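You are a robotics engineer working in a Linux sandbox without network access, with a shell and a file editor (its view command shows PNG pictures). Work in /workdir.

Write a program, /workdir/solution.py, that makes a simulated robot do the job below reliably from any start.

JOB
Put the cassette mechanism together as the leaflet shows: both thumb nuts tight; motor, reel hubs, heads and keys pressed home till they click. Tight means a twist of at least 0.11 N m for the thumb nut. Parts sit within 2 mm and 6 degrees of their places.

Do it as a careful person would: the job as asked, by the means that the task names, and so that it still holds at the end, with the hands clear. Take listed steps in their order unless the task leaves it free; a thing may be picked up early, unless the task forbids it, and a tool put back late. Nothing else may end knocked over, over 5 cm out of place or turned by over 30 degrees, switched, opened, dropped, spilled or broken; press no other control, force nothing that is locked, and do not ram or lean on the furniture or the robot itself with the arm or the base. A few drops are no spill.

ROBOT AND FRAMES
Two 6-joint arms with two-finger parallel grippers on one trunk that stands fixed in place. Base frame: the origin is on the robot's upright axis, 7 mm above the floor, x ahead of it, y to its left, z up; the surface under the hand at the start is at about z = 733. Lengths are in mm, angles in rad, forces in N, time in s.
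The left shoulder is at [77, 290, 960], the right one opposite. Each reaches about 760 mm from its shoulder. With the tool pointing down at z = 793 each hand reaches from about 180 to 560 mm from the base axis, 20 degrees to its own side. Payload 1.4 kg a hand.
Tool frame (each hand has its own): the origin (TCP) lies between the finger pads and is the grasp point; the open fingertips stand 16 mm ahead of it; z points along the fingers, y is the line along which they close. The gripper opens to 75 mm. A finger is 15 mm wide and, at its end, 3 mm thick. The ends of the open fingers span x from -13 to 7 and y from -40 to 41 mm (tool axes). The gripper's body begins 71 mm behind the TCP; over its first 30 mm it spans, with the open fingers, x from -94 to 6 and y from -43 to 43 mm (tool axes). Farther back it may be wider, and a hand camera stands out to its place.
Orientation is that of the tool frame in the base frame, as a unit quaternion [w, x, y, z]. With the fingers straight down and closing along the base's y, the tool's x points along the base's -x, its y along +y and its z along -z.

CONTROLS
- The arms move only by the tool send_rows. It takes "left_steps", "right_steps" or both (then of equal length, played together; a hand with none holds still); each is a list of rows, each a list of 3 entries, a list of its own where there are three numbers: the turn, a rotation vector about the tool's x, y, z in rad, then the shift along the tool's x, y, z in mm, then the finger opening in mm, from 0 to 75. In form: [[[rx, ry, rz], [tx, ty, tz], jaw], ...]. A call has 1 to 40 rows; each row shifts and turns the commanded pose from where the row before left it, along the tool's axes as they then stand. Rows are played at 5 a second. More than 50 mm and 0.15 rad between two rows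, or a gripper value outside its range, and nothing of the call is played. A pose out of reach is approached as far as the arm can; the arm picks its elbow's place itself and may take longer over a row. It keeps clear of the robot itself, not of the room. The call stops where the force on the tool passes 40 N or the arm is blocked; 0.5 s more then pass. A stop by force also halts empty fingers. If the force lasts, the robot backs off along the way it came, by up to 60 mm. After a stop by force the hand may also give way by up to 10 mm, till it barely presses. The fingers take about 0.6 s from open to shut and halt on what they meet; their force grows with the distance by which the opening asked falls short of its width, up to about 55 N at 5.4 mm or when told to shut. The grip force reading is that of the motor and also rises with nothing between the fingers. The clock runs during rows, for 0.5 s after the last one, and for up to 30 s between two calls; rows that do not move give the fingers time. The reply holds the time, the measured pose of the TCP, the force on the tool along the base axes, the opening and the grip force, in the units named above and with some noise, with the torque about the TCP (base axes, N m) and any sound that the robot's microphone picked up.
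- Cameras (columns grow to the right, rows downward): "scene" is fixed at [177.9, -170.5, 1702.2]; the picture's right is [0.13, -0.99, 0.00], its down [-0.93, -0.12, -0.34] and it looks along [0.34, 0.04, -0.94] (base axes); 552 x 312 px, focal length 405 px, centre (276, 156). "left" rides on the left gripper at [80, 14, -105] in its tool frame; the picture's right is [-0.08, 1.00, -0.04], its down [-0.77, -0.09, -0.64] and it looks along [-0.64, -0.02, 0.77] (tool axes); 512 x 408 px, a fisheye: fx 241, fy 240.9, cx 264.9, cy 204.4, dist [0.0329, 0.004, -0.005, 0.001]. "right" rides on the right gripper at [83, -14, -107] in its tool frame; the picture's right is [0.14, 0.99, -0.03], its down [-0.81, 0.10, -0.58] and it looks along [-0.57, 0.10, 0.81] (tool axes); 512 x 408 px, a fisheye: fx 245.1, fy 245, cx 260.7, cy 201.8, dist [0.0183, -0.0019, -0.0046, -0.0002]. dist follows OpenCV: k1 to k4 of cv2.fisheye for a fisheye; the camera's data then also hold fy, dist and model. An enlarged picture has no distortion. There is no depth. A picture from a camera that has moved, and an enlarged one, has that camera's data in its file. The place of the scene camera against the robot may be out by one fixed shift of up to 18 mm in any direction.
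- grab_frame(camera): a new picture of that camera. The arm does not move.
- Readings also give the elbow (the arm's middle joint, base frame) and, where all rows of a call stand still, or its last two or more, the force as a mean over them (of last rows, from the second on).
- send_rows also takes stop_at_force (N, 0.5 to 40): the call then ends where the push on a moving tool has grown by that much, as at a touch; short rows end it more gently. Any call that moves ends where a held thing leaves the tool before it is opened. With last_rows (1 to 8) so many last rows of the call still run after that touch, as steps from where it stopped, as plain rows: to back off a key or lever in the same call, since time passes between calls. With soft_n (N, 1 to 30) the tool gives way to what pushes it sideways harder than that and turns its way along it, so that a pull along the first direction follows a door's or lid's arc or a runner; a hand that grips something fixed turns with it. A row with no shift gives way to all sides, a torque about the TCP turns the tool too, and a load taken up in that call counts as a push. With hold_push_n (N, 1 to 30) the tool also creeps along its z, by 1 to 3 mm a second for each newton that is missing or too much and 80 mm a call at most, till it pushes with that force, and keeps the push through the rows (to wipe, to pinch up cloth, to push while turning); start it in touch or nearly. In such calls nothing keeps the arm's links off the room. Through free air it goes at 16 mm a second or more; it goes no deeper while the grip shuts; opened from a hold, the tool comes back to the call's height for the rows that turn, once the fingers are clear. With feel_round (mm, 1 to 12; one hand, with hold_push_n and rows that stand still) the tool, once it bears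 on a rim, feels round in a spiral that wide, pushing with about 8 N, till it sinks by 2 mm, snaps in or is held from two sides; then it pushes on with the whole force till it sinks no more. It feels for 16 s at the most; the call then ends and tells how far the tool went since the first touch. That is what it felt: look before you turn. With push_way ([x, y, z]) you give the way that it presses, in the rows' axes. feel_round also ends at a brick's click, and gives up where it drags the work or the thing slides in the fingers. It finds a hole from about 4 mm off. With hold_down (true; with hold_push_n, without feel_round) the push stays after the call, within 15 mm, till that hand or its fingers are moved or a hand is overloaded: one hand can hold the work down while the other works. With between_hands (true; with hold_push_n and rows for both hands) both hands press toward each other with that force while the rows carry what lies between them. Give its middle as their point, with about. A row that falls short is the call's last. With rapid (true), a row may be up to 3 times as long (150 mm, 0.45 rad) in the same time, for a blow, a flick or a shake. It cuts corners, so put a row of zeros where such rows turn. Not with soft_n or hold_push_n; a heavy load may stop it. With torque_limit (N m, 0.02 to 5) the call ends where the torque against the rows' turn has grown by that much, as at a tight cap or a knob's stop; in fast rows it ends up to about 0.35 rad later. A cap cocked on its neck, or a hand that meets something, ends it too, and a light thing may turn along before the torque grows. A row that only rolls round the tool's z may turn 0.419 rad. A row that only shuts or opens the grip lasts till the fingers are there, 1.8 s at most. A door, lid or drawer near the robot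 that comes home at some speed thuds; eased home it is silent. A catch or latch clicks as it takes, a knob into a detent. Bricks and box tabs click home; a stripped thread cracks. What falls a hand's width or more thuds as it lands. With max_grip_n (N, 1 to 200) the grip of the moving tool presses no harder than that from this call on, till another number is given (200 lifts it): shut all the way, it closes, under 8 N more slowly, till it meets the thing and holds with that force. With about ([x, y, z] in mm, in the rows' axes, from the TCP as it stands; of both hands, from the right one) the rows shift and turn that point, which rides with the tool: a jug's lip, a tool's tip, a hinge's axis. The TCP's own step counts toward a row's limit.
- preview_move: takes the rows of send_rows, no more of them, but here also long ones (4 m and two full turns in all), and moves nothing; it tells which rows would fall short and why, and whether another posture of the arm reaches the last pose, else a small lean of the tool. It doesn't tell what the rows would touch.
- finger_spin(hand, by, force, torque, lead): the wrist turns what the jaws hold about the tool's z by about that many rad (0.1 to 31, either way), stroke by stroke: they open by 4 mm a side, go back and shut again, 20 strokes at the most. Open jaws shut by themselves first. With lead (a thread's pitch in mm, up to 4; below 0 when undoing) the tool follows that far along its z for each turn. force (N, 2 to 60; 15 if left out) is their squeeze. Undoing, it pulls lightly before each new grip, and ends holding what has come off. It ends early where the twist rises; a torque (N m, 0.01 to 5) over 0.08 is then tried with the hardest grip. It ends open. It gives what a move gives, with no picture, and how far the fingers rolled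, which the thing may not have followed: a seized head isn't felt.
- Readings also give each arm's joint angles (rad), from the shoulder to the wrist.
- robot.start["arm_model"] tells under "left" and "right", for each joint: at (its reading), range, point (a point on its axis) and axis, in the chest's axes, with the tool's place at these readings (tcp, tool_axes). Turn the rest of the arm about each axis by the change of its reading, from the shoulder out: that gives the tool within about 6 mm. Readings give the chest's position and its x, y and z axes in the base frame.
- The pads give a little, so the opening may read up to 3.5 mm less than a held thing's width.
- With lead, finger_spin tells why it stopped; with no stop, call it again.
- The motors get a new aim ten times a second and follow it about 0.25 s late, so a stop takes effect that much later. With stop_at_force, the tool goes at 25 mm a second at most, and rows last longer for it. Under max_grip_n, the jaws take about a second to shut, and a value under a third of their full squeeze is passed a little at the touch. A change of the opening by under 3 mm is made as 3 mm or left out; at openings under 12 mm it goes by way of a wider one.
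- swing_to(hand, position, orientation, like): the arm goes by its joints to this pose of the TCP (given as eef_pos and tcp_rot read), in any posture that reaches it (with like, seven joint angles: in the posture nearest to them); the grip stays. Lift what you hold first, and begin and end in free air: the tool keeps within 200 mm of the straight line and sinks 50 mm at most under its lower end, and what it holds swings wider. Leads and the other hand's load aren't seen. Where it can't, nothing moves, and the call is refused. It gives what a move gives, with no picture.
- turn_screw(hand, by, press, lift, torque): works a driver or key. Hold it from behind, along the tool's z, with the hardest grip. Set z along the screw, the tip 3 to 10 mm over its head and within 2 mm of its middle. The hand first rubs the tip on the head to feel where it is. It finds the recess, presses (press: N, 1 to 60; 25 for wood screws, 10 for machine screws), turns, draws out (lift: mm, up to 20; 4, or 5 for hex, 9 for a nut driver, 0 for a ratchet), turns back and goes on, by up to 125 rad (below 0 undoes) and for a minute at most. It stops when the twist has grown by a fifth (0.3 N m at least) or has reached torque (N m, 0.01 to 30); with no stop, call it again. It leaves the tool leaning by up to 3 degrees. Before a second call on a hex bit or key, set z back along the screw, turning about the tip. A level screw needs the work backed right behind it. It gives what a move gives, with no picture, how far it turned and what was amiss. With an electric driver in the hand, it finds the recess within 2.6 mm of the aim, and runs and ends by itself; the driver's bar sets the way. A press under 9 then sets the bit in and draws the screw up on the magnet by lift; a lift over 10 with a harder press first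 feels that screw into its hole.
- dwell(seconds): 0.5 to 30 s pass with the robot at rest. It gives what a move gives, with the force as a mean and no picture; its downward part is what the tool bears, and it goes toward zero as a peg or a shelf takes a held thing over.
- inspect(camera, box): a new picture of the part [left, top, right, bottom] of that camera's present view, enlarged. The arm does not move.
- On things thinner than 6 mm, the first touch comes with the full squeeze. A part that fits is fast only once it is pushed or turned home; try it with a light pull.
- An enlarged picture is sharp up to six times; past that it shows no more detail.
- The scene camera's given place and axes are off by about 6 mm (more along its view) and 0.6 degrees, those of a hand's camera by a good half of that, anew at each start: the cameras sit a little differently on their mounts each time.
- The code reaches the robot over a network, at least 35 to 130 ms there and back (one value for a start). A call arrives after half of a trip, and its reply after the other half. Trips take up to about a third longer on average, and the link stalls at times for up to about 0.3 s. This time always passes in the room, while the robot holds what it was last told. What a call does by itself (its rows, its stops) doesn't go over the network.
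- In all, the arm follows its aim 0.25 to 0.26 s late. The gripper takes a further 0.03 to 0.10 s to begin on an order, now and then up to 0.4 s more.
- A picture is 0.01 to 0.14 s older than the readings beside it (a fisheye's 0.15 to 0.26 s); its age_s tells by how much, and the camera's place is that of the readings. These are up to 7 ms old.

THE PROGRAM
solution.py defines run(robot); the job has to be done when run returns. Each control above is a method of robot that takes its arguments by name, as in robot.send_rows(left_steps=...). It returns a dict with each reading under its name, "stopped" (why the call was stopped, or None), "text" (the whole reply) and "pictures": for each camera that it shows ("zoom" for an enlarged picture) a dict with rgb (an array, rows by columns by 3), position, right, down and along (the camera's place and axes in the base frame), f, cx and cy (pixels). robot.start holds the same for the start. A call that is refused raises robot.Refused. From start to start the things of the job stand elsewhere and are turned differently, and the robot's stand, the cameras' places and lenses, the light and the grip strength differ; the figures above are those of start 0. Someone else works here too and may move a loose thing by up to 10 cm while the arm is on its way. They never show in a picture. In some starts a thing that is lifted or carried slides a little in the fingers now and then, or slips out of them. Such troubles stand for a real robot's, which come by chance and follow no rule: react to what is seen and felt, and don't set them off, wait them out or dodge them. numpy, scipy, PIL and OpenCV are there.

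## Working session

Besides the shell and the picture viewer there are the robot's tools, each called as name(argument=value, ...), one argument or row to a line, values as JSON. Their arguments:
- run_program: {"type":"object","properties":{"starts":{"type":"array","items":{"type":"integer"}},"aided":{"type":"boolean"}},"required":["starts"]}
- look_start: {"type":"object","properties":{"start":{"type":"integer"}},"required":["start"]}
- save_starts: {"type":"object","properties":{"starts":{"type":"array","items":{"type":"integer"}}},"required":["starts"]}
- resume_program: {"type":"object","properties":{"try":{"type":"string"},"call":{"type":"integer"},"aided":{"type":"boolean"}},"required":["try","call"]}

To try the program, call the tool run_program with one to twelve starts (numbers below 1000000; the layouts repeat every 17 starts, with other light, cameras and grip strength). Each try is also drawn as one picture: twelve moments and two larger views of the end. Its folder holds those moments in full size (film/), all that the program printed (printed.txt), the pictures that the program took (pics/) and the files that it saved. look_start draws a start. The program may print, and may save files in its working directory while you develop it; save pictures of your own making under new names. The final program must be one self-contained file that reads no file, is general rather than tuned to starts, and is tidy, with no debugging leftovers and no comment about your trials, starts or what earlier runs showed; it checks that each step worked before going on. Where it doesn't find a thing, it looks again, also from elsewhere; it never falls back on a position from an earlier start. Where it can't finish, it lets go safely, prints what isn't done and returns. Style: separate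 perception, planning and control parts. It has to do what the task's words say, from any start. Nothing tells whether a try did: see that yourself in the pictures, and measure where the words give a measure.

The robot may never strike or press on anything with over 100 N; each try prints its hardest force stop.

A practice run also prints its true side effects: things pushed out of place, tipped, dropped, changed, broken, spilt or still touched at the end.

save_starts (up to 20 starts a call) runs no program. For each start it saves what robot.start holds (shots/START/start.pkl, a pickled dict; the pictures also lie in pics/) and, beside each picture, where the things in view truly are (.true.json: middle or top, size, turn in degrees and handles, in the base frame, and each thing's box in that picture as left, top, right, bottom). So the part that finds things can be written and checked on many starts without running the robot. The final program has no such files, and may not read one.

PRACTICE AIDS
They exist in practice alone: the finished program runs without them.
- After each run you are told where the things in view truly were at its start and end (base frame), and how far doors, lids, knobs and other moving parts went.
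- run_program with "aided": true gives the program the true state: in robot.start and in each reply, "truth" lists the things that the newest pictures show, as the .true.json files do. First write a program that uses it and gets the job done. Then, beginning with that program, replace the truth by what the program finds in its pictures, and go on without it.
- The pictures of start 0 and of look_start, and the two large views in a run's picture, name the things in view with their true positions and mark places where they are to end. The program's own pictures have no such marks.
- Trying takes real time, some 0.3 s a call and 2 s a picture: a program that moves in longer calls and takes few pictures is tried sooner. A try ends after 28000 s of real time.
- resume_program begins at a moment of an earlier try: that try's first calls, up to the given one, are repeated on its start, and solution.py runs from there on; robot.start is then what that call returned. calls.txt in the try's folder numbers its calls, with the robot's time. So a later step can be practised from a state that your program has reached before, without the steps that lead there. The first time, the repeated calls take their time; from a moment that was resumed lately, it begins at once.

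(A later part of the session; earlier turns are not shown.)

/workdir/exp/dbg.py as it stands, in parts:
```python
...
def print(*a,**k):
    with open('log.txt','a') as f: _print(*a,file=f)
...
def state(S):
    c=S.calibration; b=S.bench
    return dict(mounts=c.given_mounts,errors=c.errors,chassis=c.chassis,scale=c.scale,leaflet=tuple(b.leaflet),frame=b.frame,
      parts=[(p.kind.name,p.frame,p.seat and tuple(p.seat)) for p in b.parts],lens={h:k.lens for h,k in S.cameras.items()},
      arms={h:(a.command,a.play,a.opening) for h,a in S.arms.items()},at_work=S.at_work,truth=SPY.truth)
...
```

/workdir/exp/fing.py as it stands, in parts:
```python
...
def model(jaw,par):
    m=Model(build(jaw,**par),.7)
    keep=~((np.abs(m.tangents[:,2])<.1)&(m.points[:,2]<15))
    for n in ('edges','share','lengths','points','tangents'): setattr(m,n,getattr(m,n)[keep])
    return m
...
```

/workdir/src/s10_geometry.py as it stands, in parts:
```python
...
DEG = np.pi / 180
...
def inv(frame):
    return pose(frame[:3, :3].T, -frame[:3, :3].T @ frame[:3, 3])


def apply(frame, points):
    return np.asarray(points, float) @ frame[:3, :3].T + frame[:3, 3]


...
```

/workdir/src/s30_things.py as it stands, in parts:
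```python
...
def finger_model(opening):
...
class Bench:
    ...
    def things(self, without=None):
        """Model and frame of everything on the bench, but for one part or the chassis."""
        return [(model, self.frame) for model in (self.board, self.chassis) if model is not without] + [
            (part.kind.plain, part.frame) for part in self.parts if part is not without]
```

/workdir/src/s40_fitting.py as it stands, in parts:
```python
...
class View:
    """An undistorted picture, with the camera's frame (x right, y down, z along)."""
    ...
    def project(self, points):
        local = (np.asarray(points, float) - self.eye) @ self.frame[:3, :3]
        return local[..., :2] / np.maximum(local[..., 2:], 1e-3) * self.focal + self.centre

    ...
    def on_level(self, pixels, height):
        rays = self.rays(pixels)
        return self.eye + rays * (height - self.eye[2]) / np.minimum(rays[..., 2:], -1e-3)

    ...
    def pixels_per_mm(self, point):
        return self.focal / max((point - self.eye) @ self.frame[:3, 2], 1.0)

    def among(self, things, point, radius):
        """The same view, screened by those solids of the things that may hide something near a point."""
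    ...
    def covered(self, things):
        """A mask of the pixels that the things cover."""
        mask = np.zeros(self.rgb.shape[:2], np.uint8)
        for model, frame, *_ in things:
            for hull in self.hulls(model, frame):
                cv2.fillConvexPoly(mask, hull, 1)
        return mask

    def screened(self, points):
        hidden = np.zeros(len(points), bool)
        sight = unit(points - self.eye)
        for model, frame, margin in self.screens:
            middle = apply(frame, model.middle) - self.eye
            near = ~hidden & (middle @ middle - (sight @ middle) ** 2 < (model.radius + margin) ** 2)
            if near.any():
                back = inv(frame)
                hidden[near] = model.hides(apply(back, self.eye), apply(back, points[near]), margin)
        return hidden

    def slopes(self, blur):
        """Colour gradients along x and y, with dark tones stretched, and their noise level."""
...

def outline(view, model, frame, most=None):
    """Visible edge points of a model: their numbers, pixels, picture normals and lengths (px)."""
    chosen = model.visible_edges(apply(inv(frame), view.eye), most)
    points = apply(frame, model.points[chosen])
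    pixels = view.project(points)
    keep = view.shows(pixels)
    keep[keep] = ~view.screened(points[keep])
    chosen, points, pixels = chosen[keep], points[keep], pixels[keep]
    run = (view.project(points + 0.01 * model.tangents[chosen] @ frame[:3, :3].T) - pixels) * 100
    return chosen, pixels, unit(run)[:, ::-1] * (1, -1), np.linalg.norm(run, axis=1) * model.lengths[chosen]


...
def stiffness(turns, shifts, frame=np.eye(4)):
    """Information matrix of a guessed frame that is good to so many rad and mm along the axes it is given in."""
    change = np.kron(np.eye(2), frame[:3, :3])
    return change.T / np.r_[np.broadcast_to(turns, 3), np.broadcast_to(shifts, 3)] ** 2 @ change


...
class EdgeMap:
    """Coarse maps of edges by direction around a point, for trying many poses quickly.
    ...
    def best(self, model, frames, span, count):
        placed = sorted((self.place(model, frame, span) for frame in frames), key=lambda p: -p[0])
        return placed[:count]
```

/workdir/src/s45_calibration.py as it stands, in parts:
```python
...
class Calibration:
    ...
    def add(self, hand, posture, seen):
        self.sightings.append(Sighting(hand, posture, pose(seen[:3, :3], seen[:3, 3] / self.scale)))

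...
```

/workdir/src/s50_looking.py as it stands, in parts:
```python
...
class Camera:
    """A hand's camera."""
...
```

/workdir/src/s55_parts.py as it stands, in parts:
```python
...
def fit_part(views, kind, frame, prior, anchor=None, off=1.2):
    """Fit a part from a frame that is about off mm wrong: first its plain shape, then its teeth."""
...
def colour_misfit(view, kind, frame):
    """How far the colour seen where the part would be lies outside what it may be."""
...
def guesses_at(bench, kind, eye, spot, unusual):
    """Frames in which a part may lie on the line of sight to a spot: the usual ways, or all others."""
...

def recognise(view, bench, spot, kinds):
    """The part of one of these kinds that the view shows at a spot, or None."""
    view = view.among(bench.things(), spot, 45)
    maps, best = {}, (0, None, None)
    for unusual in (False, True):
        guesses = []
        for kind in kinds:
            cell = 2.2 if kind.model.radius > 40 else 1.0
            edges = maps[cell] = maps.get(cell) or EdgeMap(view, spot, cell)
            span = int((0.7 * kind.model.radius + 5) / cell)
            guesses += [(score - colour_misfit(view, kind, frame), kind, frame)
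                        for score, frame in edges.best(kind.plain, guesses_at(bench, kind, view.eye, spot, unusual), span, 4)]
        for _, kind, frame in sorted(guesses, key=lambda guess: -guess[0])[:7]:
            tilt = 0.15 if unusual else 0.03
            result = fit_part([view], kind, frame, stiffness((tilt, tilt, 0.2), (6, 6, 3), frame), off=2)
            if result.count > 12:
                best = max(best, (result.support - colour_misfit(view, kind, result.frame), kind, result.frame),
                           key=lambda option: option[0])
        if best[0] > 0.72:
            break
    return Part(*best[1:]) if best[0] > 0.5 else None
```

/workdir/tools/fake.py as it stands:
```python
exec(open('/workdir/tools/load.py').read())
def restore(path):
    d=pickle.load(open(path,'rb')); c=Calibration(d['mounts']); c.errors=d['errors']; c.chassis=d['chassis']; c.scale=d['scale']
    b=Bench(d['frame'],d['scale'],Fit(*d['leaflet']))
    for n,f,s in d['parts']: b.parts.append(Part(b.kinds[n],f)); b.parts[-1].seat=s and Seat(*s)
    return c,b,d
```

```bash
cd /workdir && for s in 0 6 9 16; do echo == $s; grep -v "spot \[[^]]*\]$" runs/014_start$s/log.txt | sed 's/array//; s/cpu=/c/' | cut -c1-150 | grep -v " tile " ; grep -c " tile " runs/014_start$s/log.txt; done
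```

```text
== 0
#47 t=103 c8 [554.95 -88.86 746.92] 0.935155051783266 0.9307692307692308
#54 t=119 c9 ['record key', 'wind key', 'play key', 'stop key']
#57 t=123 c11   spot [334.  55. 742.] motor 0.74 up [0.35 0.02 0.94] (([ 0.54, -0.96, -2.92]), 21)
#58 t=123 c11   spot [427. -32. 742.] thumb nut 0.8 up [-0.04 -0.01  1.  ] (([ 1.98, -2.04,  7.11]), 0)
#58 t=123 c12   spot [604. 134. 742.] deck plate 0.66 up [-0.    0.01  1.  ] (([200.85,  23.42, -18.87]), 0)
#59 t=123 c12   spot [344. -47. 742.] play key 0.82 up [ 0. -0.  1.] (([ 0.87, -1.4 , -1.83]), 0)
#60 t=123 c13   spot [ 424. -105.  742.] wind key 0.92 up [ 0. -0. -1.] (([-72.5 , 188.65,  -0.16]), 0)
#63 t=123 c16   spot [614. 211. 742.] cam gear 0.79 up [0.01 0.02 1.  ] (([ 6.95,  4.53, -9.93]), 0)
#64 t=123 c17   spot [301.  22. 742.] pinch roller 0.36 up [-1.  0.  0.] (([-195.03,  466.48,   -9.54]), 0)
#67 t=123 c20   spot [404. 109. 742.] record key 0.57 up [-1.   -0.09  0.02] (([ 27.49, 355.58,  -0.03]), 0)
#68 t=123 c21   spot [535.  19. 742.] flywheel 0.77 up [ 0. -0.  1.] (([ 1.43, -2.61, -0.53]), 0)
#70 t=123 c23   spot [ 475. -151.  742.] stop key 0.63 up [ 0.05 -1.   -0.01] (([ 41.16, -50.39,  -0.17]), 0)
#73 t=123 c25   spot [388. 223. 742.] reel gear 0.66 up [0. 0. 1.] (([ 3.34, -5.15,  2.16]), 0)
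#77 t=144 c27   spot [ 402. -391.  742.] thumb nut 0.74 up [-0.   -0.01  1.  ] (([-1.91,  2.73,  5.53]), 0)
#79 t=144 c28   spot [ 396. -321.  742.] idler gear 0.78 up [-0.01 -0.    1.  ] (([-1.59,  0.89,  4.8 ]), 0)
#80 t=144 c29   spot [ 470. -459.  742.] reel hub 0.66 up [-0.  0.  1.] (([ 0.31, -6.78, -3.82]), 0)
#81 t=144 c29   spot [ 586. -223.  742.] erase head 0.75 up [ 1.   -0.    0.01] (([-0.78, -1.48, -1.99]), 90)
#82 t=144 c30   spot [ 495. -448.  742.] reel hub 0.65 up [-0.75  0.41 -0.52] (([27.62, 20.17, -4.49]), 0)
#91 t=144 c34   spot [ 528. -272.  742.] play head 0.55 up [ 0.1  -0.99 -0.03] (([ -96.6 , -186.79,   -1.15]), 90)
#213 t=240 c65   spot [378. 220. 742.] reel gear 0.85 up [-0.    0.01  1.  ] (([-1.88,  2.1 ,  2.19]), 0)
#214 t=249 c65 done; missing []
13
== 6
#47 t=93 c7 [516.78  26.27 762.42] 0.96411041878917 0.9615384615384616
#62 t=122 c10 ['record key', 'wind key', 'play key', 'stop key']
#65 t=128 c11   spot [436. 175. 758.] reel gear 0.84 up [-0.  0.  1.] (([-0.53, -2.71,  3.23]), 0)
#65 t=128 c11   spot [346.  43. 758.] deck plate 0.72 up [-0.    0.01  1.  ] (([  -5.56, -158.7 ,  -19.11]), 0)
#66 t=128 c12   spot [583.  80. 758.] idler gear 0.96 up [0.03 0.01 1.  ] (([ 4.26,  0.17, -6.78]), 0)
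#67 t=128 c12   spot [ 497. -142.  758.] thumb nut 0.82 up [-0.  0.  1.] (([-4.22,  4.31,  4.72]), 0)
#68 t=128 c13   spot [ 552. -178.  758.] play key 0.91 up [ 0. -0.  1.] (([-1.11,  0.59, -2.31]), 0)
#69 t=128 c14   spot [333. 157. 758.] wind key 0.51 up [ 0.01 -0.15 -0.99] (([-55.39, 452.28,   8.03]), 0)
#70 t=128 c15   spot [593. -49. 758.] erase head 0.88 up [1.   0.   0.01] (([-1.6 ,  0.14, -1.67]), 90)
#71 t=128 c15   spot [ 408. -102.  758.] pinch roller 0.9 up [ 0. -0.  1.] (([-1.09,  0.39, -0.9 ]), 0)
#72 t=128 c16   spot [338. 200. 758.] play head 0.73 up [ 0.17 -0.97  0.18] (([-313.12,  534.94,    3.91]), 180)
#74 t=128 c18   spot [394. 174. 758.] stop key 0.53 up [-1.   -0.02 -0.05] None
#78 t=128 c20   spot [249.  56. 758.] motor 0.36 up [-1.    0.01 -0.  ] (([-311.15, -299.56,   -3.96]), 21)
#84 t=150 c24   spot [339. 301. 758.] thumb nut 0.84 up [0.   0.01 1.  ] (([-0.26, -2.22,  7.94]), 0)
#88 t=150 c26   spot [408. 356. 758.] flywheel 0.57 up [-0.18 -0.07 -0.98] (([-4.52, -7.63,  3.59]), 12)
#89 t=150 c27   spot [474. 352. 758.] reel gear 0.82 up [0. 0. 1.] (([-1.68, -2.69,  2.6 ]), 0)
#105 t=166 c34   spot [ 602. -278.  758.] record key 0.85 up [0. 0. 1.] (([-0.27, -0.71, -2.18]), 0)
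#106 t=166 c35   spot [ 405. -298.  758.] reel hub 0.52 up [-0.84  0.   -0.55] (([  26.16, -124.35,   -3.5 ]), 0)
#107 t=166 c35   spot [ 370. -162.  758.] reel hub 0.74 up [-0.   -0.01  1.  ] (([-0.62, -0.04,  0.27]), 0)
#410 t=379 c119 done; missing ['cam gear']
24
== 9
#47 t=94 c8 [419.39 112.44 749.75] 0.9407450890781918 0.9461538461538461
#55 t=107 c9 ['record key', 'play key', 'wind key', 'stop key']
#57 t=113 c10   spot [229. -69. 745.] deck plate 0.53 up [-0.   -0.02  1.  ] (([ -48.37, -313.44,   -6.28]), 0)
#58 t=113 c10   spot [ 350. -147.  745.] wind key 0.83 up [-0.   -0.02  1.  ] (([-1.1 , -1.98,  2.21]), 0)
#59 t=113 c11   spot [ 322. -228.  745.] reel hub 0.79 up [-0.01 -0.01  1.  ] (([-1.05, -1.96,  2.56]), 0)
#60 t=113 c11   spot [304.  -7. 745.] idler gear 0.85 up [-0.   -0.01  1.  ] (([-1.53, -3.94,  6.75]), 0)
#61 t=113 c11   spot [ 267. -284.  745.] stop key 0.83 up [ 0. -0.  1.] None
#62 t=113 c12   spot [ 293. -194.  745.] reel hub 0.79 up [-0.01 -0.01  1.  ] (([-1.11, -1.88,  2.54]), 0)
#63 t=113 c12   spot [275. -90. 745.] play head 0.95 up [0.02 1.   0.  ] (([-0.99, -2.4 ,  2.65]), 90)
#64 t=113 c12   spot [ 345. -270.  745.] erase head 0.8 up [1.   0.01 0.01] (([-0.52, -2.07,  2.86]), 90)
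#66 t=113 c14   spot [176.   9. 745.] pinch roller 0.49 up [-1.    0.    0.01] (([-391.66,  251.02,    1.16]), 0)
#76 t=130 c20   spot [467. 276. 745.] cam gear 0.84 up [0. 0. 1.] (([-1.45, -2.9 ,  5.23]), 0)
#77 t=130 c20   spot [278. 170. 745.] play key 0.95 up [-0.01  0.    1.  ] (([ 0.41, -1.29,  1.78]), 0)
#78 t=130 c20   spot [307.  28. 745.] thumb nut 0.85 up [-0.01 -0.    1.  ] (([1.66, 1.34, 9.06]), 0)
#79 t=130 c20   spot [330. 335. 745.] reel gear 0.77 up [ 0. -0.  1.] (([ 0.74, -3.98,  4.7 ]), 0)
#80 t=130 c20   spot [422. 272. 745.] thumb nut 0.86 up [0.01 0.01 1.  ] (([-1.45, -5.55,  7.85]), 0)
#82 t=130 c21   spot [172.  78. 745.] motor 0.39 up [-1. -0. -0.] (([ -19.73, -249.52,    0.97]), 0)
#83 t=130 c22   spot [367. 263. 745.] flywheel 0.75 up [ 0. -0.  1.] (([-0.58, -0.61,  1.12]), 0)
#118 t=160 c37   spot [182. 419. 745.] reel gear 0.73 up [-0.  0.  1.] (([ 2.97, -1.05,  6.5 ]), 0)
#121 t=160 c38   spot [268. 293. 745.] record key 0.59 up [-0.97 -0.04 -0.23] (([ 30.5 , 361.85,   3.49]), 31)
#122 t=166 c38 done; missing []
4
== 16
#47 t=92 c6 [552.15  53.22 746.07] 0.980390780739611 0.9769230769230769
#53 t=105 c7 ['record key', 'play key', 'wind key', 'stop key']
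#56 t=109 c8   spot [393.  70. 741.] cam gear 0.97 up [-0. -0.  1.] (([-1.17, -0.9 ,  3.6 ]), 0)
#56 t=109 c9   spot [344. 181. 741.] deck plate 0.64 up [-0.    0.01  1.  ] (([ 1.34,  1.55, -0.6 ]), 0)
#57 t=109 c9   spot [324. 179. 741.] play head 0.86 up [ 0.  1. -0.] (([-0.56, -1.18,  0.04]), 90)
#58 t=109 c10   spot [424. 371. 741.] reel gear 0.84 up [ 0. -0.  1.] (([-0.91, -4.59,  1.25]), 0)
#61 t=109 c12   spot [314.  29. 741.] reel gear 0.91 up [-0. -0.  1.] (([-0.24, -0.06,  3.22]), 0)
#64 t=109 c15   spot [252.  21. 741.] pinch roller 0.36 up [-1.  0. -0.] (([-448.3 ,  -19.04,    0.26]), 0)
#66 t=109 c16   spot [178. 111. 741.] motor 0.37 up [-1.   -0.01  0.  ] (([-263.78,  109.73,   -9.68]), 0)
#70 t=124 c19   spot [ 533. -213.  741.] stop key 0.9 up [-0.01  0.    1.  ] (([-0.66,  0.71,  0.98]), 0)
#71 t=124 c19   spot [ 494. -159.  741.] wind key 0.84 up [-0.01  0.    1.  ] (([-0.67,  0.05,  1.28]), 0)
#73 t=124 c20   spot [748. -82. 741.] play key 0.89 up [-0. -0.  1.] (([-0.86,  0.04, -0.51]), 0)
#74 t=124 c21   spot [ 639. -148.  741.] erase head 0.89 up [ 1.   -0.    0.01] (([-1.53, -0.55,  0.22]), 90)
#76 t=124 c21   spot [ 647. -306.  741.] thumb nut 0.78 up [-0.   -0.01  1.  ] (([-5.38,  5.65,  5.86]), 0)
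#78 t=124 c22   spot [682.  -5. 741.] reel hub 0.84 up [-0. -0.  1.] (([-0.87, -0.82, -1.  ]), 0)
#80 t=124 c23   spot [ 719. -219.  741.] record key 0.94 up [-0.    0.01  1.  ] (([-0.89, -0.31, -0.44]), 0)
#83 t=124 c24   spot [ 559. -262.  741.] reel hub 0.74 up [-0. -0.  1.] (([-1.29,  0.17, -0.42]), 0)
#92 t=141 c28   spot [ 644. -359.  741.] thumb nut 0.82 up [-0.   -0.01  1.  ] (([-1.02,  1.16,  7.25]), 0)
#95 t=141 c29   spot [ 561. -274.  741.] idler gear 0.72 up [0.22 0.22 0.95] (([  -3.62, -408.99,   -9.02]), 0)
#120 t=150 c34   spot [617.  22. 741.] flywheel 0.59 up [ 0.   -0.01  1.  ] (([153.58, 152.12,  -1.63]), 0)
#121 t=160 c34 done; missing []
4
```

```bash
cd /workdir && cat tools/mont.py tools/lm.py; python3 - <<'E'
import cv2,glob,numpy as np
fs=[f for s in (0,9) for f in sorted(glob.glob(f'runs/014_start{s}/ov/*tile.jpg'))[:3]]
ims=[cv2.imread(f) for f in fs]; print([i.shape for i in ims])
h=max(i.shape[0] for i in ims); w=max(i.shape[1] for i in ims)
M=np.zeros((2*h,3*w,3),np.uint8)
for k,i in enumerate(ims): M[k//3*h:k//3*h+i.shape[0],k%3*w:k%3*w+i.shape[1]]=i
cv2.imwrite('/tmp/m.png',M)
E
```

```text
import sys, cv2, numpy as np
# usage: mont.py out cols scale files...
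out,cols,sc=sys.argv[1],int(sys.argv[2]),float(sys.argv[3])
ims=[]
for f in sys.argv[4:]:
    im=cv2.imread(f); im=cv2.resize(im,None,fx=sc,fy=sc,interpolation=cv2.INTER_CUBIC if sc>1 else cv2.INTER_AREA)
    cv2.putText(im,f.split('/')[-1][:-4],(3,12),0,0.45,(0,255,255),1); ims.append(im)
h=max(i.shape[0] for i in ims); w=max(i.shape[1] for i in ims)
rows=(len(ims)+cols-1)//cols
M=np.zeros((rows*h,cols*w,3),np.uint8)
for k,i in enumerate(ims): M[k//cols*h:k//cols*h+i.shape[0],k%cols*w:k%cols*w+i.shape[1]]=i
cv2.imwrite(out,M)
import sys, cv2, numpy as np, pickle, re
# usage: lm.py log.pkl regex cols scale [from to]
L=pickle.load(open(sys.argv[1],'rb')); cols=int(sys.argv[3]); sc=float(sys.argv[4])
ims=[]
for i,e in enumerate(L):
    if re.search(sys.argv[2],e['hand']+':'+e['tag']):
        im=cv2.resize(e['pic']['rgb'][...,::-1],None,fx=sc,fy=sc,interpolation=cv2.INTER_CUBIC if sc>1 else cv2.INTER_AREA)
        cv2.putText(im,f"{i} {e['hand'][0]} {e['tag']}",(3,12),0,0.45,(0,255,255),1); ims.append(im)
if len(sys.argv)>5: ims=ims[int(sys.argv[5]):int(sys.argv[6])]
h=max(i.shape[0] for i in ims); w=max(i.shape[1] for i in ims)
rows=(len(ims)+cols-1)//cols
M=np.zeros((rows*h,cols*w,3),np.uint8)
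for k,i in enumerate(ims): M[k//cols*h:k//cols*h+i.shape[0],k%cols*w:k%cols*w+i.shape[1]]=i
cv2.imwrite('/tmp/m.png',M)
[(512, 512, 3), (512, 512, 3), (512, 512, 3), (512, 512, 3), (512, 512, 3), (512, 512, 3)]
```

View /tmp/m.png

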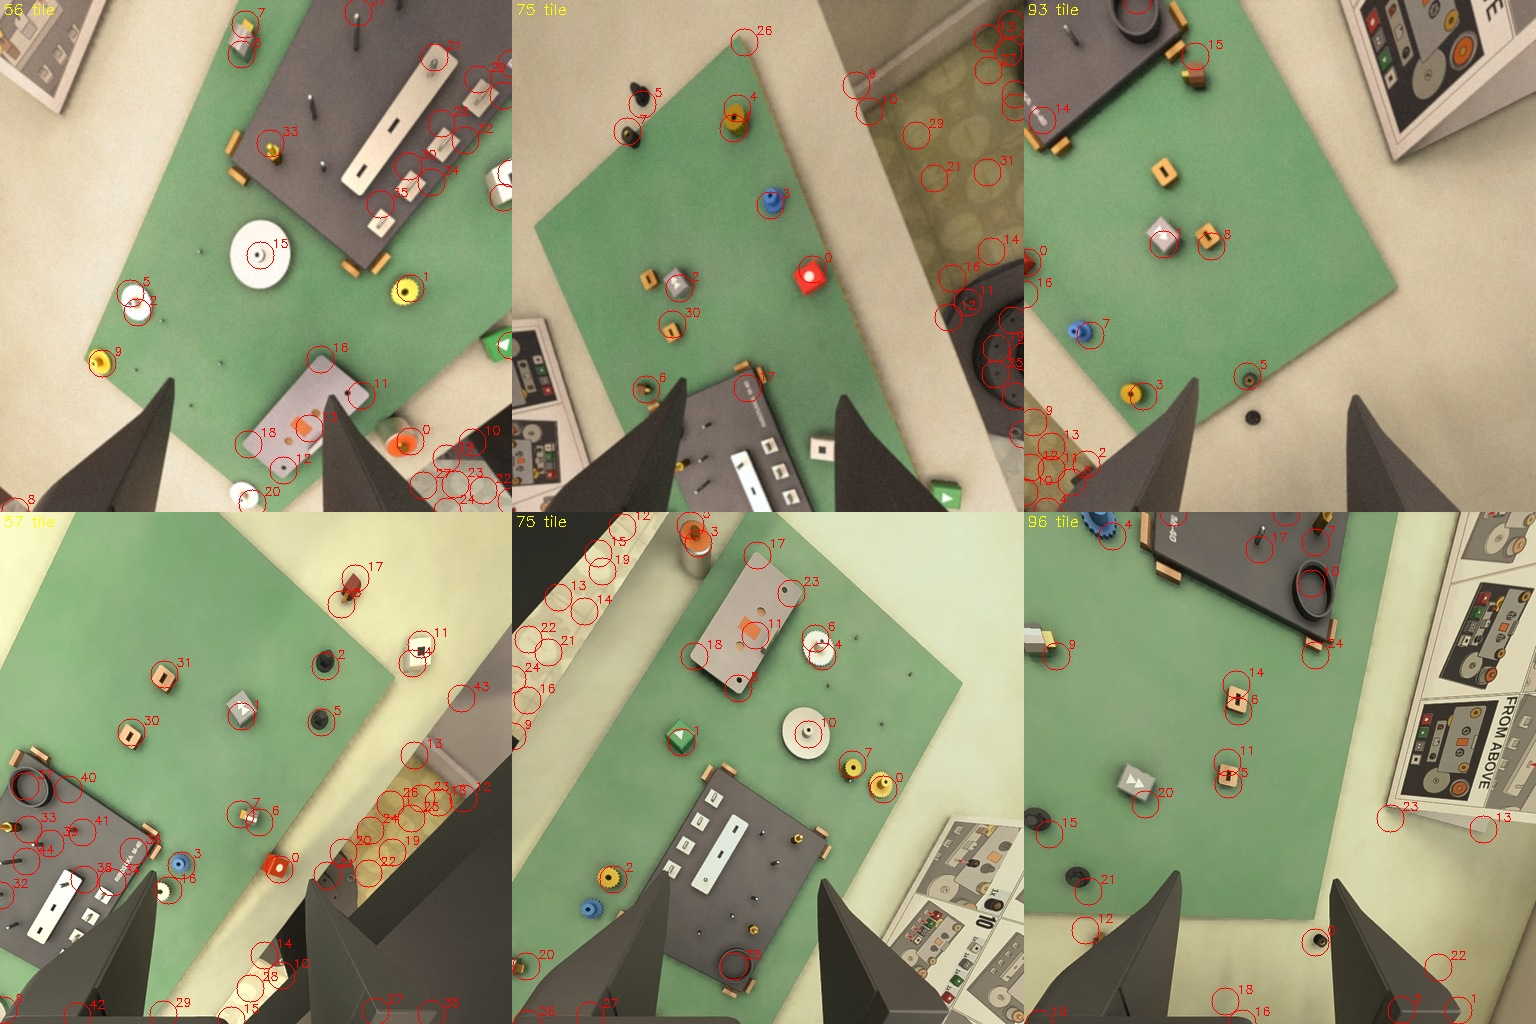

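```bash
cd /workdir && python3 - <<'E'
p='src/s55_parts.py'; s=open(p).read()
i=s.index('def recognise(')
s=s[:i]+'''def likeness(view, bench, kind, result):
    """How well a fitted part accounts for a view (0..1): it is in sight, it has the right colour,
    its edges are in the picture, and the picture has no other edges there."""
    frame, bare = result.frame, copy.copy(view)
    bare.screens, bare.shows = [], lambda pixels: np.ones(len(pixels), bool)
    _, pixels, _, lengths = outline(view, kind.model, frame)
    in_sight = lengths.sum() / outline(bare, kind.model, frame)[3].sum()
    grain = view.pixels_per_mm(frame[:3, 3])
    region = grown(view.covered([(kind.plain, frame)]), 2 + 3 * grain) > grown(view.covered(view.screens[:1]), 3)
    drawn = grown(view.dotted(pixels), 2.2 + 0.15 * grain)
    others = grown(view.dotted(np.vstack([outline(view, *thing)[1] for thing in bench.things()])), 2 + 2 * grain)
    across, down, noise = view.slopes(0.9)
    power = (across[region] ** 2 + down[region] ** 2).sum(1)
    strength = power ** 2 / (power ** 2 + (60 * noise ** 2) ** 2) * np.sqrt(power) ** 0.5
    accounted = strength @ drawn[region] / (strength @ (drawn | (1 - others))[region] + 1e-9)
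    return result.support, accounted, in_sight, colour_misfit(view, kind, frame)


def recognise(view, bench, spot, kinds):
    """The part of one of these kinds that the view shows at a spot, or None."""
    view = view.among(bench.things(), spot, 45)
    maps, options = {}, []
    for unusual in (False, True):
        guesses = []
        for kind in kinds:
            cell = 2.2 if kind.model.radius > 40 else 1.0
            edges = maps[cell] = maps.get(cell) or EdgeMap(view, spot, cell)
            span = int((0.9 * kind.model.radius + 5) / cell)
            guesses += [(score - colour_misfit(view, kind, frame), kind, frame)
                        for score, frame in edges.best(kind.plain, guesses_at(bench, kind, view.eye, spot, unusual), span, 4)]
        for _, kind, frame in sorted(guesses, key=lambda guess: -guess[0])[:7]:
            tilt = 0.15 if unusual else 0.03
            result = fit_part([view], kind, frame, stiffness((tilt, tilt, 0.2), (6, 6, 3), frame), off=2)
            if result.count > 12:
                options.append((likeness(view, bench, kind, result), kind, result.frame, unusual, _))
    return options


'''
open('/tmp/s55x.py','w').write(s)
p='src/s40_fitting.py'; s=open(p).read()
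s=s.replace('''    def screened(self, points):''','''    def dotted(self, pixels):
        """A mask with a dot at each of these pixels."""
        mask = np.zeros(self.rgb.shape[:2], np.uint8)
        mask[tuple(pixels.round().astype(int).T[::-1])] = 1
        return mask

    def screened(self, points):''')
s=s.replace('''def outline(view''','''def grown(mask, radius):
    return cv2.dilate(mask, cv2.getStructuringElement(cv2.MORPH_ELLIPSE, (2 * round(radius) + 1,) * 2))


def outline(view''')
open(p,'w').write(s)
E
cat >> tools/fake.py <<'E'
def mkview(d):
    v=View(dict(rgb=cv2.imdecode(d['png'],1),f=d['f'],cx=d['cx'],cy=d['cy']),d['frame']); v.tool=d['tool']; v.width=d['width']
    v.screens=[(finger_model(d['width']),d['tool'],.8),(Camera.BODY,d['tool'],0)]; return v
def tname(n): return {'motor':'drive motor'}.get(n,n+' cap'*('key' in n))
def istrue(truth,name,frame,mid):
    for t in truth.get(tname(name),[]):
        if np.linalg.norm(mid-t['centre'])<13 and abs(np.arccos(np.clip(frame[2,2],-1,1))/DEG-t['tilt'])<15: return mid-t['centre']
E
cat > /tmp/a.py <<'E'
exec(open('/workdir/tools/fake.py').read()); exec(open('/tmp/s55x.py').read())
for s in sys.argv[1:]:
    c,b,d=restore(f'runs/014_start{s}/state.pkl'); b.parts=[]; tr=d['truth']
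    for f in sorted(glob.glob(f'runs/014_start{s}/dump/*spot.pkl'))[:45]:
        e=pickle.load(open(f,'rb')); v=mkview(e['view']); sp=e['spot']
        loc=apply(inv(b.frame),sp)/b.scale
        if loc[1]<-208-50: continue
        near=[(np.linalg.norm(v.on_level(v.project(t['centre']),sp[2])-sp),n,t['tilt']) for n,L in tr.items() for t in L if 'board' not in n]; near=min(near)
        K=[k for k in b.kinds.values() if (k.model.radius>40)==(e['kinds']==['deck plate'])]
        t=time.time(); O=recognise(v,b,sp,K); t=time.time()-t
        O.sort(key=lambda o:-(o[0][0]*o[0][1]*min(1,o[0][2]/.75)-o[0][3]))
        out=[]; seen=set()
        for o in O:
            ok=istrue(tr,o[1].name,o[2],apply(o[2],o[1].model.middle)) is not None
            if ok not in seen: seen.add(ok); out.append(f"{'OK ' if ok else 'no '}{o[1].name}{'*'*o[3]} {np.array(o[0])}")
        print(s,f[-13:-9],f'{near[1]}/{near[2]}' if near[0]<22 else '-','|',' | '.join(out),f'{t:.1f}',flush=True)
E
(python3 /tmp/a.py 0 9 > /tmp/o1.txt &  python3 /tmp/a.py 6 16 > /tmp/o2.txt; wait); cat /tmp/o1.txt /tmp/o2.txt
```

```text
0 0057 drive motor/21 | OK motor* [0.74 0.71 0.92 0.  ] | no motor* [0.52 0.32 0.84 0.  ] 1.5
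0 0058 reel gear/0 | no deck plate* [0.27 0.96 1.   0.  ] 0.5
0 0059 play key cap/0 | OK play key [0.82 0.87 0.91 0.  ] | no play key* [0.86 0.54 0.81 0.  ] 2.4
0 0060 stop key cap/0 | OK stop key [0.67 0.96 1.   0.  ] | no stop key* [0.92 0.68 1.   0.  ] 1.4
0 0061 play head/90 | no play head [0.17 0.91 0.49 0.  ] 2.0
0 0062 play head/90 |  1.1
0 0063 cam gear/0 | OK cam gear [0.74 0.84 1.   0.  ] | no cam gear* [0.65 0.63 0.98 0.  ] 2.6
0 0065 - | no wind key* [0.32 0.68 0.96 0.  ] 1.3
0 0066 - | no wind key [0.28 0.72 0.85 0.  ] 1.4
0 0067 deck plate/0 | no record key* [0.57 0.68 0.68 0.  ] 2.6
0 0068 flywheel/0 | OK flywheel [0.77 0.91 1.   0.  ] | no flywheel* [0.74 0.77 1.   0.  ] 1.4
0 0069 - | no motor* [0.6  0.73 1.   0.  ] 1.3
0 0070 - | no wind key* [0.65 0.35 0.82 0.  ] 3.0
0 0071 - | no wind key* [0.48 0.78 0.95 0.  ] 1.7
0 0073 reel gear/0 | OK reel gear [0.66 0.89 1.   0.  ] | no reel gear* [0.64 0.74 1.   0.  ] 2.9
0 0076 record key cap/0 | OK record key [0.83 0.94 1.   0.  ] | no record key* [0.85 0.41 0.64 0.  ] 2.4
0 0077 thumb nut/0 | OK thumb nut [0.74 0.87 1.   0.  ] | no thumb nut* [0.59 0.83 1.   0.  ] 1.4
0 0078 wind key cap/0 | OK wind key [0.72 0.93 1.   0.  ] | no stop key [0.62 0.77 1.   0.  ] 1.3
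0 0079 idler gear/0 | OK idler gear [0.78 0.91 1.   0.  ] | no wind key* [0.65 0.66 0.96 0.  ] 1.4
0 0080 reel hub/0 | OK reel hub [0.66 0.89 1.   0.  ] | no reel hub* [0.51 0.65 1.   0.  ] 2.4
0 0081 erase head/90 | OK erase head [0.75 0.79 0.97 0.07] | no play head [0.56 0.84 0.97 0.  ] 1.6
0 0082 pinch roller/0 | OK pinch roller [0.86 0.73 0.83 0.  ] | no pinch roller [0.86 0.71 0.8  0.  ] 2.5
0 0088 - | no play head* [0.4  0.83 0.93 0.  ] 3.2
0 0090 - | no wind key* [0.68 0.94 0.59 0.  ] 1.5
0 0091 - | no play head* [0.62 0.69 0.83 0.  ] 1.3
0 0094 record key cap/0 | OK record key [0.85 0.83 1.   0.  ] | no record key* [0.84 0.6  1.   0.  ] 1.2
0 0095 wind key cap/0 | OK wind key [0.8  0.89 1.   0.  ] | no stop key [0.69 0.78 1.   0.  ] 1.3
0 0097 thumb nut/0 | OK thumb nut [0.77 0.87 1.   0.  ] | no thumb nut* [0.59 0.81 1.   0.  ] 1.5
0 0098 pinch roller/0 | OK pinch roller [0.86 0.77 1.   0.  ] | no reel hub [0.38 0.63 1.   0.  ] 3.0
0 0100 idler gear/0 | OK idler gear [0.78 0.86 1.   0.  ] | no idler gear* [0.61 0.57 0.95 0.  ] 1.4
0 0101 - | no erase head* [0.55 0.71 0.87 0.  ] 1.4
0 0104 - | no play head* [0.48 0.91 0.79 0.  ] 3.1
0 0105 erase head/90 | OK erase head [0.75 0.72 1.   0.03] | no play head [0.65 0.63 1.   0.  ] 2.2
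9 0057 record key cap/31 | no deck plate* [0.51 0.72 0.98 0.  ] 0.6
9 0058 wind key cap/0 | OK wind key [0.83 0.82 1.   0.  ] | no stop key [0.72 0.68 1.   0.  ] 1.4
9 0059 reel hub/0 | OK reel hub [0.79 0.81 1.   0.  ] | no reel hub* [0.76 0.52 1.   0.  ] 1.6
9 0060 idler gear/0 | OK idler gear [0.85 0.73 1.   0.  ] | no idler gear* [0.81 0.51 1.   0.  ] 1.6
9 0061 - | no stop key [0.83 0.72 1.   0.  ] 1.4
9 0062 reel hub/0 | OK reel hub [0.79 0.78 1.   0.  ] | no play head [0.34 0.58 1.   0.  ] 1.3
9 0063 play head/90 | OK play head [0.95 0.69 1.   0.  ] | no thumb nut* [0.43 0.68 0.99 0.  ] 1.4
9 0064 erase head/90 | OK erase head [0.8  0.73 1.   0.  ] | no play head [0.64 0.75 1.   0.01] 3.2
9 0067 thumb nut/0 | no wind key* [0.37 0.56 0.77 0.  ] | OK thumb nut [0.23 0.36 0.81 0.06] 2.4
9 0073 - |  2.2
9 0076 cam gear/0 | OK cam gear [0.84 0.76 1.   0.  ] | no cam gear* [0.52 0.54 1.   0.  ] 2.5
9 0077 play key cap/0 | OK play key [0.95 0.81 1.   0.  ] | no wind key [0.79 0.75 1.   0.09] 1.5
9 0078 thumb nut/0 | OK thumb nut [0.85 0.79 1.   0.  ] | no thumb nut* [0.62 0.71 1.   0.  ] 2.0
9 0079 reel gear/0 | OK reel gear [0.77 0.78 1.   0.  ] | no reel gear* [0.75 0.64 1.   0.  ] 1.7
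9 0080 thumb nut/0 | OK thumb nut [0.86 0.84 1.   0.  ] | no thumb nut* [0.67 0.8  1.   0.  ] 1.8
9 0081 - | no motor* [0.38 0.55 1.   0.  ] 1.4
9 0083 flywheel/0 | OK flywheel [0.76 0.72 1.   0.  ] | no flywheel* [0.72 0.62 1.   0.  ] 1.5
9 0084 deck plate/0 | no wind key* [0.64 0.72 0.69 0.  ] 2.8
9 0088 - | no play head [0.25 0.65 1.   0.  ] 1.5
9 0090 play head/90 | OK play head [0.86 0.74 1.   0.  ] | no play head* [0.43 0.57 1.   0.  ] 1.3
9 0092 - | no play head [0.33 0.66 0.9  0.  ] 1.6
9 0093 - | no motor [0.48 0.84 0.99 0.  ] 4.0
9 0094 - | no wind key* [0.26 0.75 0.88 0.  ] 1.4
9 0097 pinch roller/0 | OK pinch roller [0.91 0.78 1.   0.  ] | no pinch roller* [0.63 0.6  1.   0.  ] 1.9
9 0098 - | no motor* [0.39 0.52 0.36 0.  ] 1.4
9 0099 idler gear/0 | no wind key* [0.56 0.59 0.59 0.  ] 1.4
9 0100 - | no play head [0.62 0.7  0.67 0.  ] 1.5
9 0101 - | no play head* [0.61 0.63 1.   0.  ] 1.4
9 0102 - | no motor* [0.69 0.38 0.38 0.  ] 1.1
9 0103 - |  0.6
9 0104 play head/90 | OK play head [0.87 0.74 1.   0.  ] | no thumb nut* [0.36 0.72 1.   0.01] 1.4
9 0105 - | no reel hub* [0.38 0.63 0.75 0.  ] 3.3
6 0065 cam gear/0 | no deck plate* [0.57 0.86 0.95 0.  ] 0.5
6 0066 idler gear/0 | OK idler gear [0.86 0.84 1.   0.  ] | no idler gear* [0.69 0.61 0.93 0.  ] 2.9
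6 0067 thumb nut/0 | OK thumb nut [0.82 0.79 1.   0.  ] | no thumb nut* [0.67 0.75 1.   0.  ] 1.5
6 0068 play key cap/0 | OK play key [0.91 0.72 0.85 0.  ] | no play key* [0.82 0.43 0.73 0.  ] 1.2
6 0069 - | no stop key* [0.53 0.62 1.   0.  ] 2.3
6 0070 erase head/90 | OK erase head [0.86 0.81 1.   0.14] | no play head [0.54 0.74 0.9  0.  ] 2.8
6 0071 pinch roller/0 | OK pinch roller [0.88 0.79 0.92 0.  ] | no reel hub [0.35 0.61 0.93 0.  ] 1.4
6 0072 deck plate/0 | no wind key* [0.51 0.58 0.66 0.  ] 2.2
6 0074 - | no wind key* [0.59 0.61 0.93 0.  ] 1.2
6 0079 - | no reel hub* [0.42 0.75 0.85 0.  ] 2.8
6 0080 - | no wind key* [0.54 0.73 0.97 0.  ] 1.2
6 0081 - | no wind key* [0.5  0.51 0.82 0.  ] 2.3
6 0084 thumb nut/0 | OK thumb nut* [0.95 0.76 1.   0.  ] | no thumb nut* [0.61 0.68 1.   0.  ] 2.5
6 0085 drive motor/21 | no motor [0.46 0.52 0.95 0.  ] 1.2
6 0088 flywheel/12 | OK flywheel [0.54 0.49 0.95 0.  ] | no flywheel* [0.53 0.4  1.   0.  ] 2.5
6 0089 reel gear/0 | OK reel gear [0.81 0.8  1.   0.  ] | no reel gear* [0.73 0.68 1.   0.  ] 2.7
6 0090 - | no wind key* [0.56 0.45 0.78 0.  ] 1.3
6 0091 - | no wind key* [0.48 0.52 0.87 0.  ] 2.4
6 0093 deck plate/0 | no wind key* [0.45 0.58 0.75 0.  ] 2.3
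6 0094 - | no stop key [0.42 0.67 1.   0.  ] 2.4
6 0096 - | no wind key* [0.62 0.45 0.97 0.  ] 2.3
6 0098 - | no play head [0.31 0.57 1.   0.  ] | OK flywheel [0.18 0.3  1.   0.  ] 2.5
6 0100 - | no play head [0.4  0.43 0.91 0.  ] 2.6
6 0105 record key cap/0 | OK record key [0.85 0.68 0.83 0.  ] | no record key* [0.89 0.59 0.87 0.  ] 1.3
6 0106 wind key cap/0 | OK wind key [0.87 0.84 1.   0.  ] | no stop key [0.78 0.71 1.   0.  ] 2.2
6 0107 reel hub/0 | OK reel hub [0.74 0.72 1.   0.  ] | no play head [0.4  0.45 1.   0.  ] 2.6
6 0112 reel hub/0 | OK reel hub [0.81 0.72 0.62 0.  ] | no pinch roller* [0.54 0.5  0.68 0.  ] 1.4
6 0113 - | no wind key* [0.49 0.58 0.85 0.  ] 3.9
16 0056 play head/90 | OK deck plate [0.97 0.9  1.   0.  ] | no deck plate* [0.62 0.67 1.   0.  ] 0.6
16 0057 play head/90 | OK play head [0.86 0.81 1.   0.  ] | no wind key* [0.58 0.62 0.93 0.  ] 1.5
16 0058 reel gear/0 | OK reel gear [0.84 0.83 1.   0.  ] | no reel gear* [0.77 0.64 1.   0.  ] 2.8
16 0061 reel gear/0 | OK reel gear [0.91 0.81 0.63 0.  ] | no reel gear* [0.79 0.51 0.62 0.  ] 3.5
16 0067 - | no reel gear* [0.69 0.59 0.71 0.  ] | OK reel gear [0.24 0.33 0.59 0.  ] 2.9
16 0070 stop key cap/0 | OK stop key [0.9  0.93 1.   0.  ] | no wind key [0.77 0.85 1.   0.  ] 2.1
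16 0071 wind key cap/0 | OK wind key [0.84 0.93 1.   0.  ] | no stop key [0.73 0.76 1.   0.  ] 1.6
16 0072 drive motor/0 | OK motor [0.99 0.81 1.   0.  ] | no play head [0.41 0.64 0.85 0.  ] 1.6
16 0073 play key cap/0 | OK play key [0.89 0.86 1.   0.  ] | no wind key [0.77 0.81 1.   0.2 ] 2.3
16 0074 erase head/90 | OK erase head [0.89 0.77 1.   0.  ] | no play head [0.57 0.78 0.97 0.  ] 2.0
16 0075 drive motor/0 | OK motor [0.99 0.81 1.   0.  ] | no wind key* [0.4  0.66 0.98 0.  ] 1.7
16 0076 thumb nut/0 | OK thumb nut [0.78 0.82 1.   0.  ] | no thumb nut* [0.53 0.76 1.   0.  ] 1.9
16 0078 reel hub/0 | OK reel hub [0.84 0.85 1.   0.  ] | no reel hub* [0.62 0.51 1.   0.  ] 1.8
16 0079 - | no play head [0.5  0.84 1.   0.  ] 3.1
16 0080 record key cap/0 | no record key* [0.83 0.69 0.44 0.  ] | OK record key [0.94 0.73 0.34 0.  ] 1.5
16 0083 reel hub/0 | OK reel hub [0.74 0.82 1.   0.  ] | no pinch roller [0.42 0.58 1.   0.  ] 3.1
16 0084 - | no flywheel* [0.82 0.7  0.93 0.  ] | OK flywheel [0.59 0.6  0.94 0.  ] 2.8
16 0085 - | no wind key* [0.62 0.63 0.76 0.  ] 2.7
16 0088 pinch roller/0 | OK pinch roller [0.94 0.94 0.89 0.  ] | no play head [0.49 0.78 0.87 0.  ] 3.0
16 0092 thumb nut/0 | OK thumb nut* [0.82 0.75 1.   0.  ] | no play head [0.31 0.51 1.   0.  ] 3.3
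16 0093 thumb nut/0 | OK thumb nut [0.8  0.76 1.   0.  ] | no thumb nut* [0.36 0.63 1.   0.  ] 3.3
16 0094 thumb nut/0 | OK thumb nut [0.93 0.86 1.   0.  ] | no thumb nut* [0.63 0.77 1.   0.  ] 1.6
16 0095 reel hub/0 | OK reel hub [0.76 0.66 1.   0.  ] | no pinch roller* [0.46 0.47 0.78 0.  ] 3.5
16 0096 - | OK stop key [0.83 0.87 1.   0.  ] | no wind key [0.69 0.78 1.   0.  ] 2.8
16 0097 - | no play head [0.45 0.84 0.97 0.  ] 1.9
16 0098 - | OK erase head [0.67 0.69 1.   0.  ] | no play head [0.62 0.65 0.84 0.  ] 1.6
16 0099 - | OK record key [0.89 0.88 1.   0.  ] | no record key* [0.83 0.55 1.   0.  ] 2.1
16 0100 wind key cap/0 | OK wind key [0.88 0.67 0.54 0.  ] | no reel hub* [0.85 0.45 0.44 0.  ] 3.1
16 0101 - | OK wind key [0.85 0.75 0.67 0.  ] | no stop key [0.54 0.61 0.7  0.  ] 2.7
16 0102 - | no play head* [0.56 0.68 0.83 0.  ] 2.1
16 0103 stop key cap/0 | OK stop key [0.82 0.89 1.   0.  ] | no wind key [0.68 0.8  1.   0.  ] 2.8
16 0104 - | no play head* [0.57 0.65 0.76 0.  ] 1.9
```

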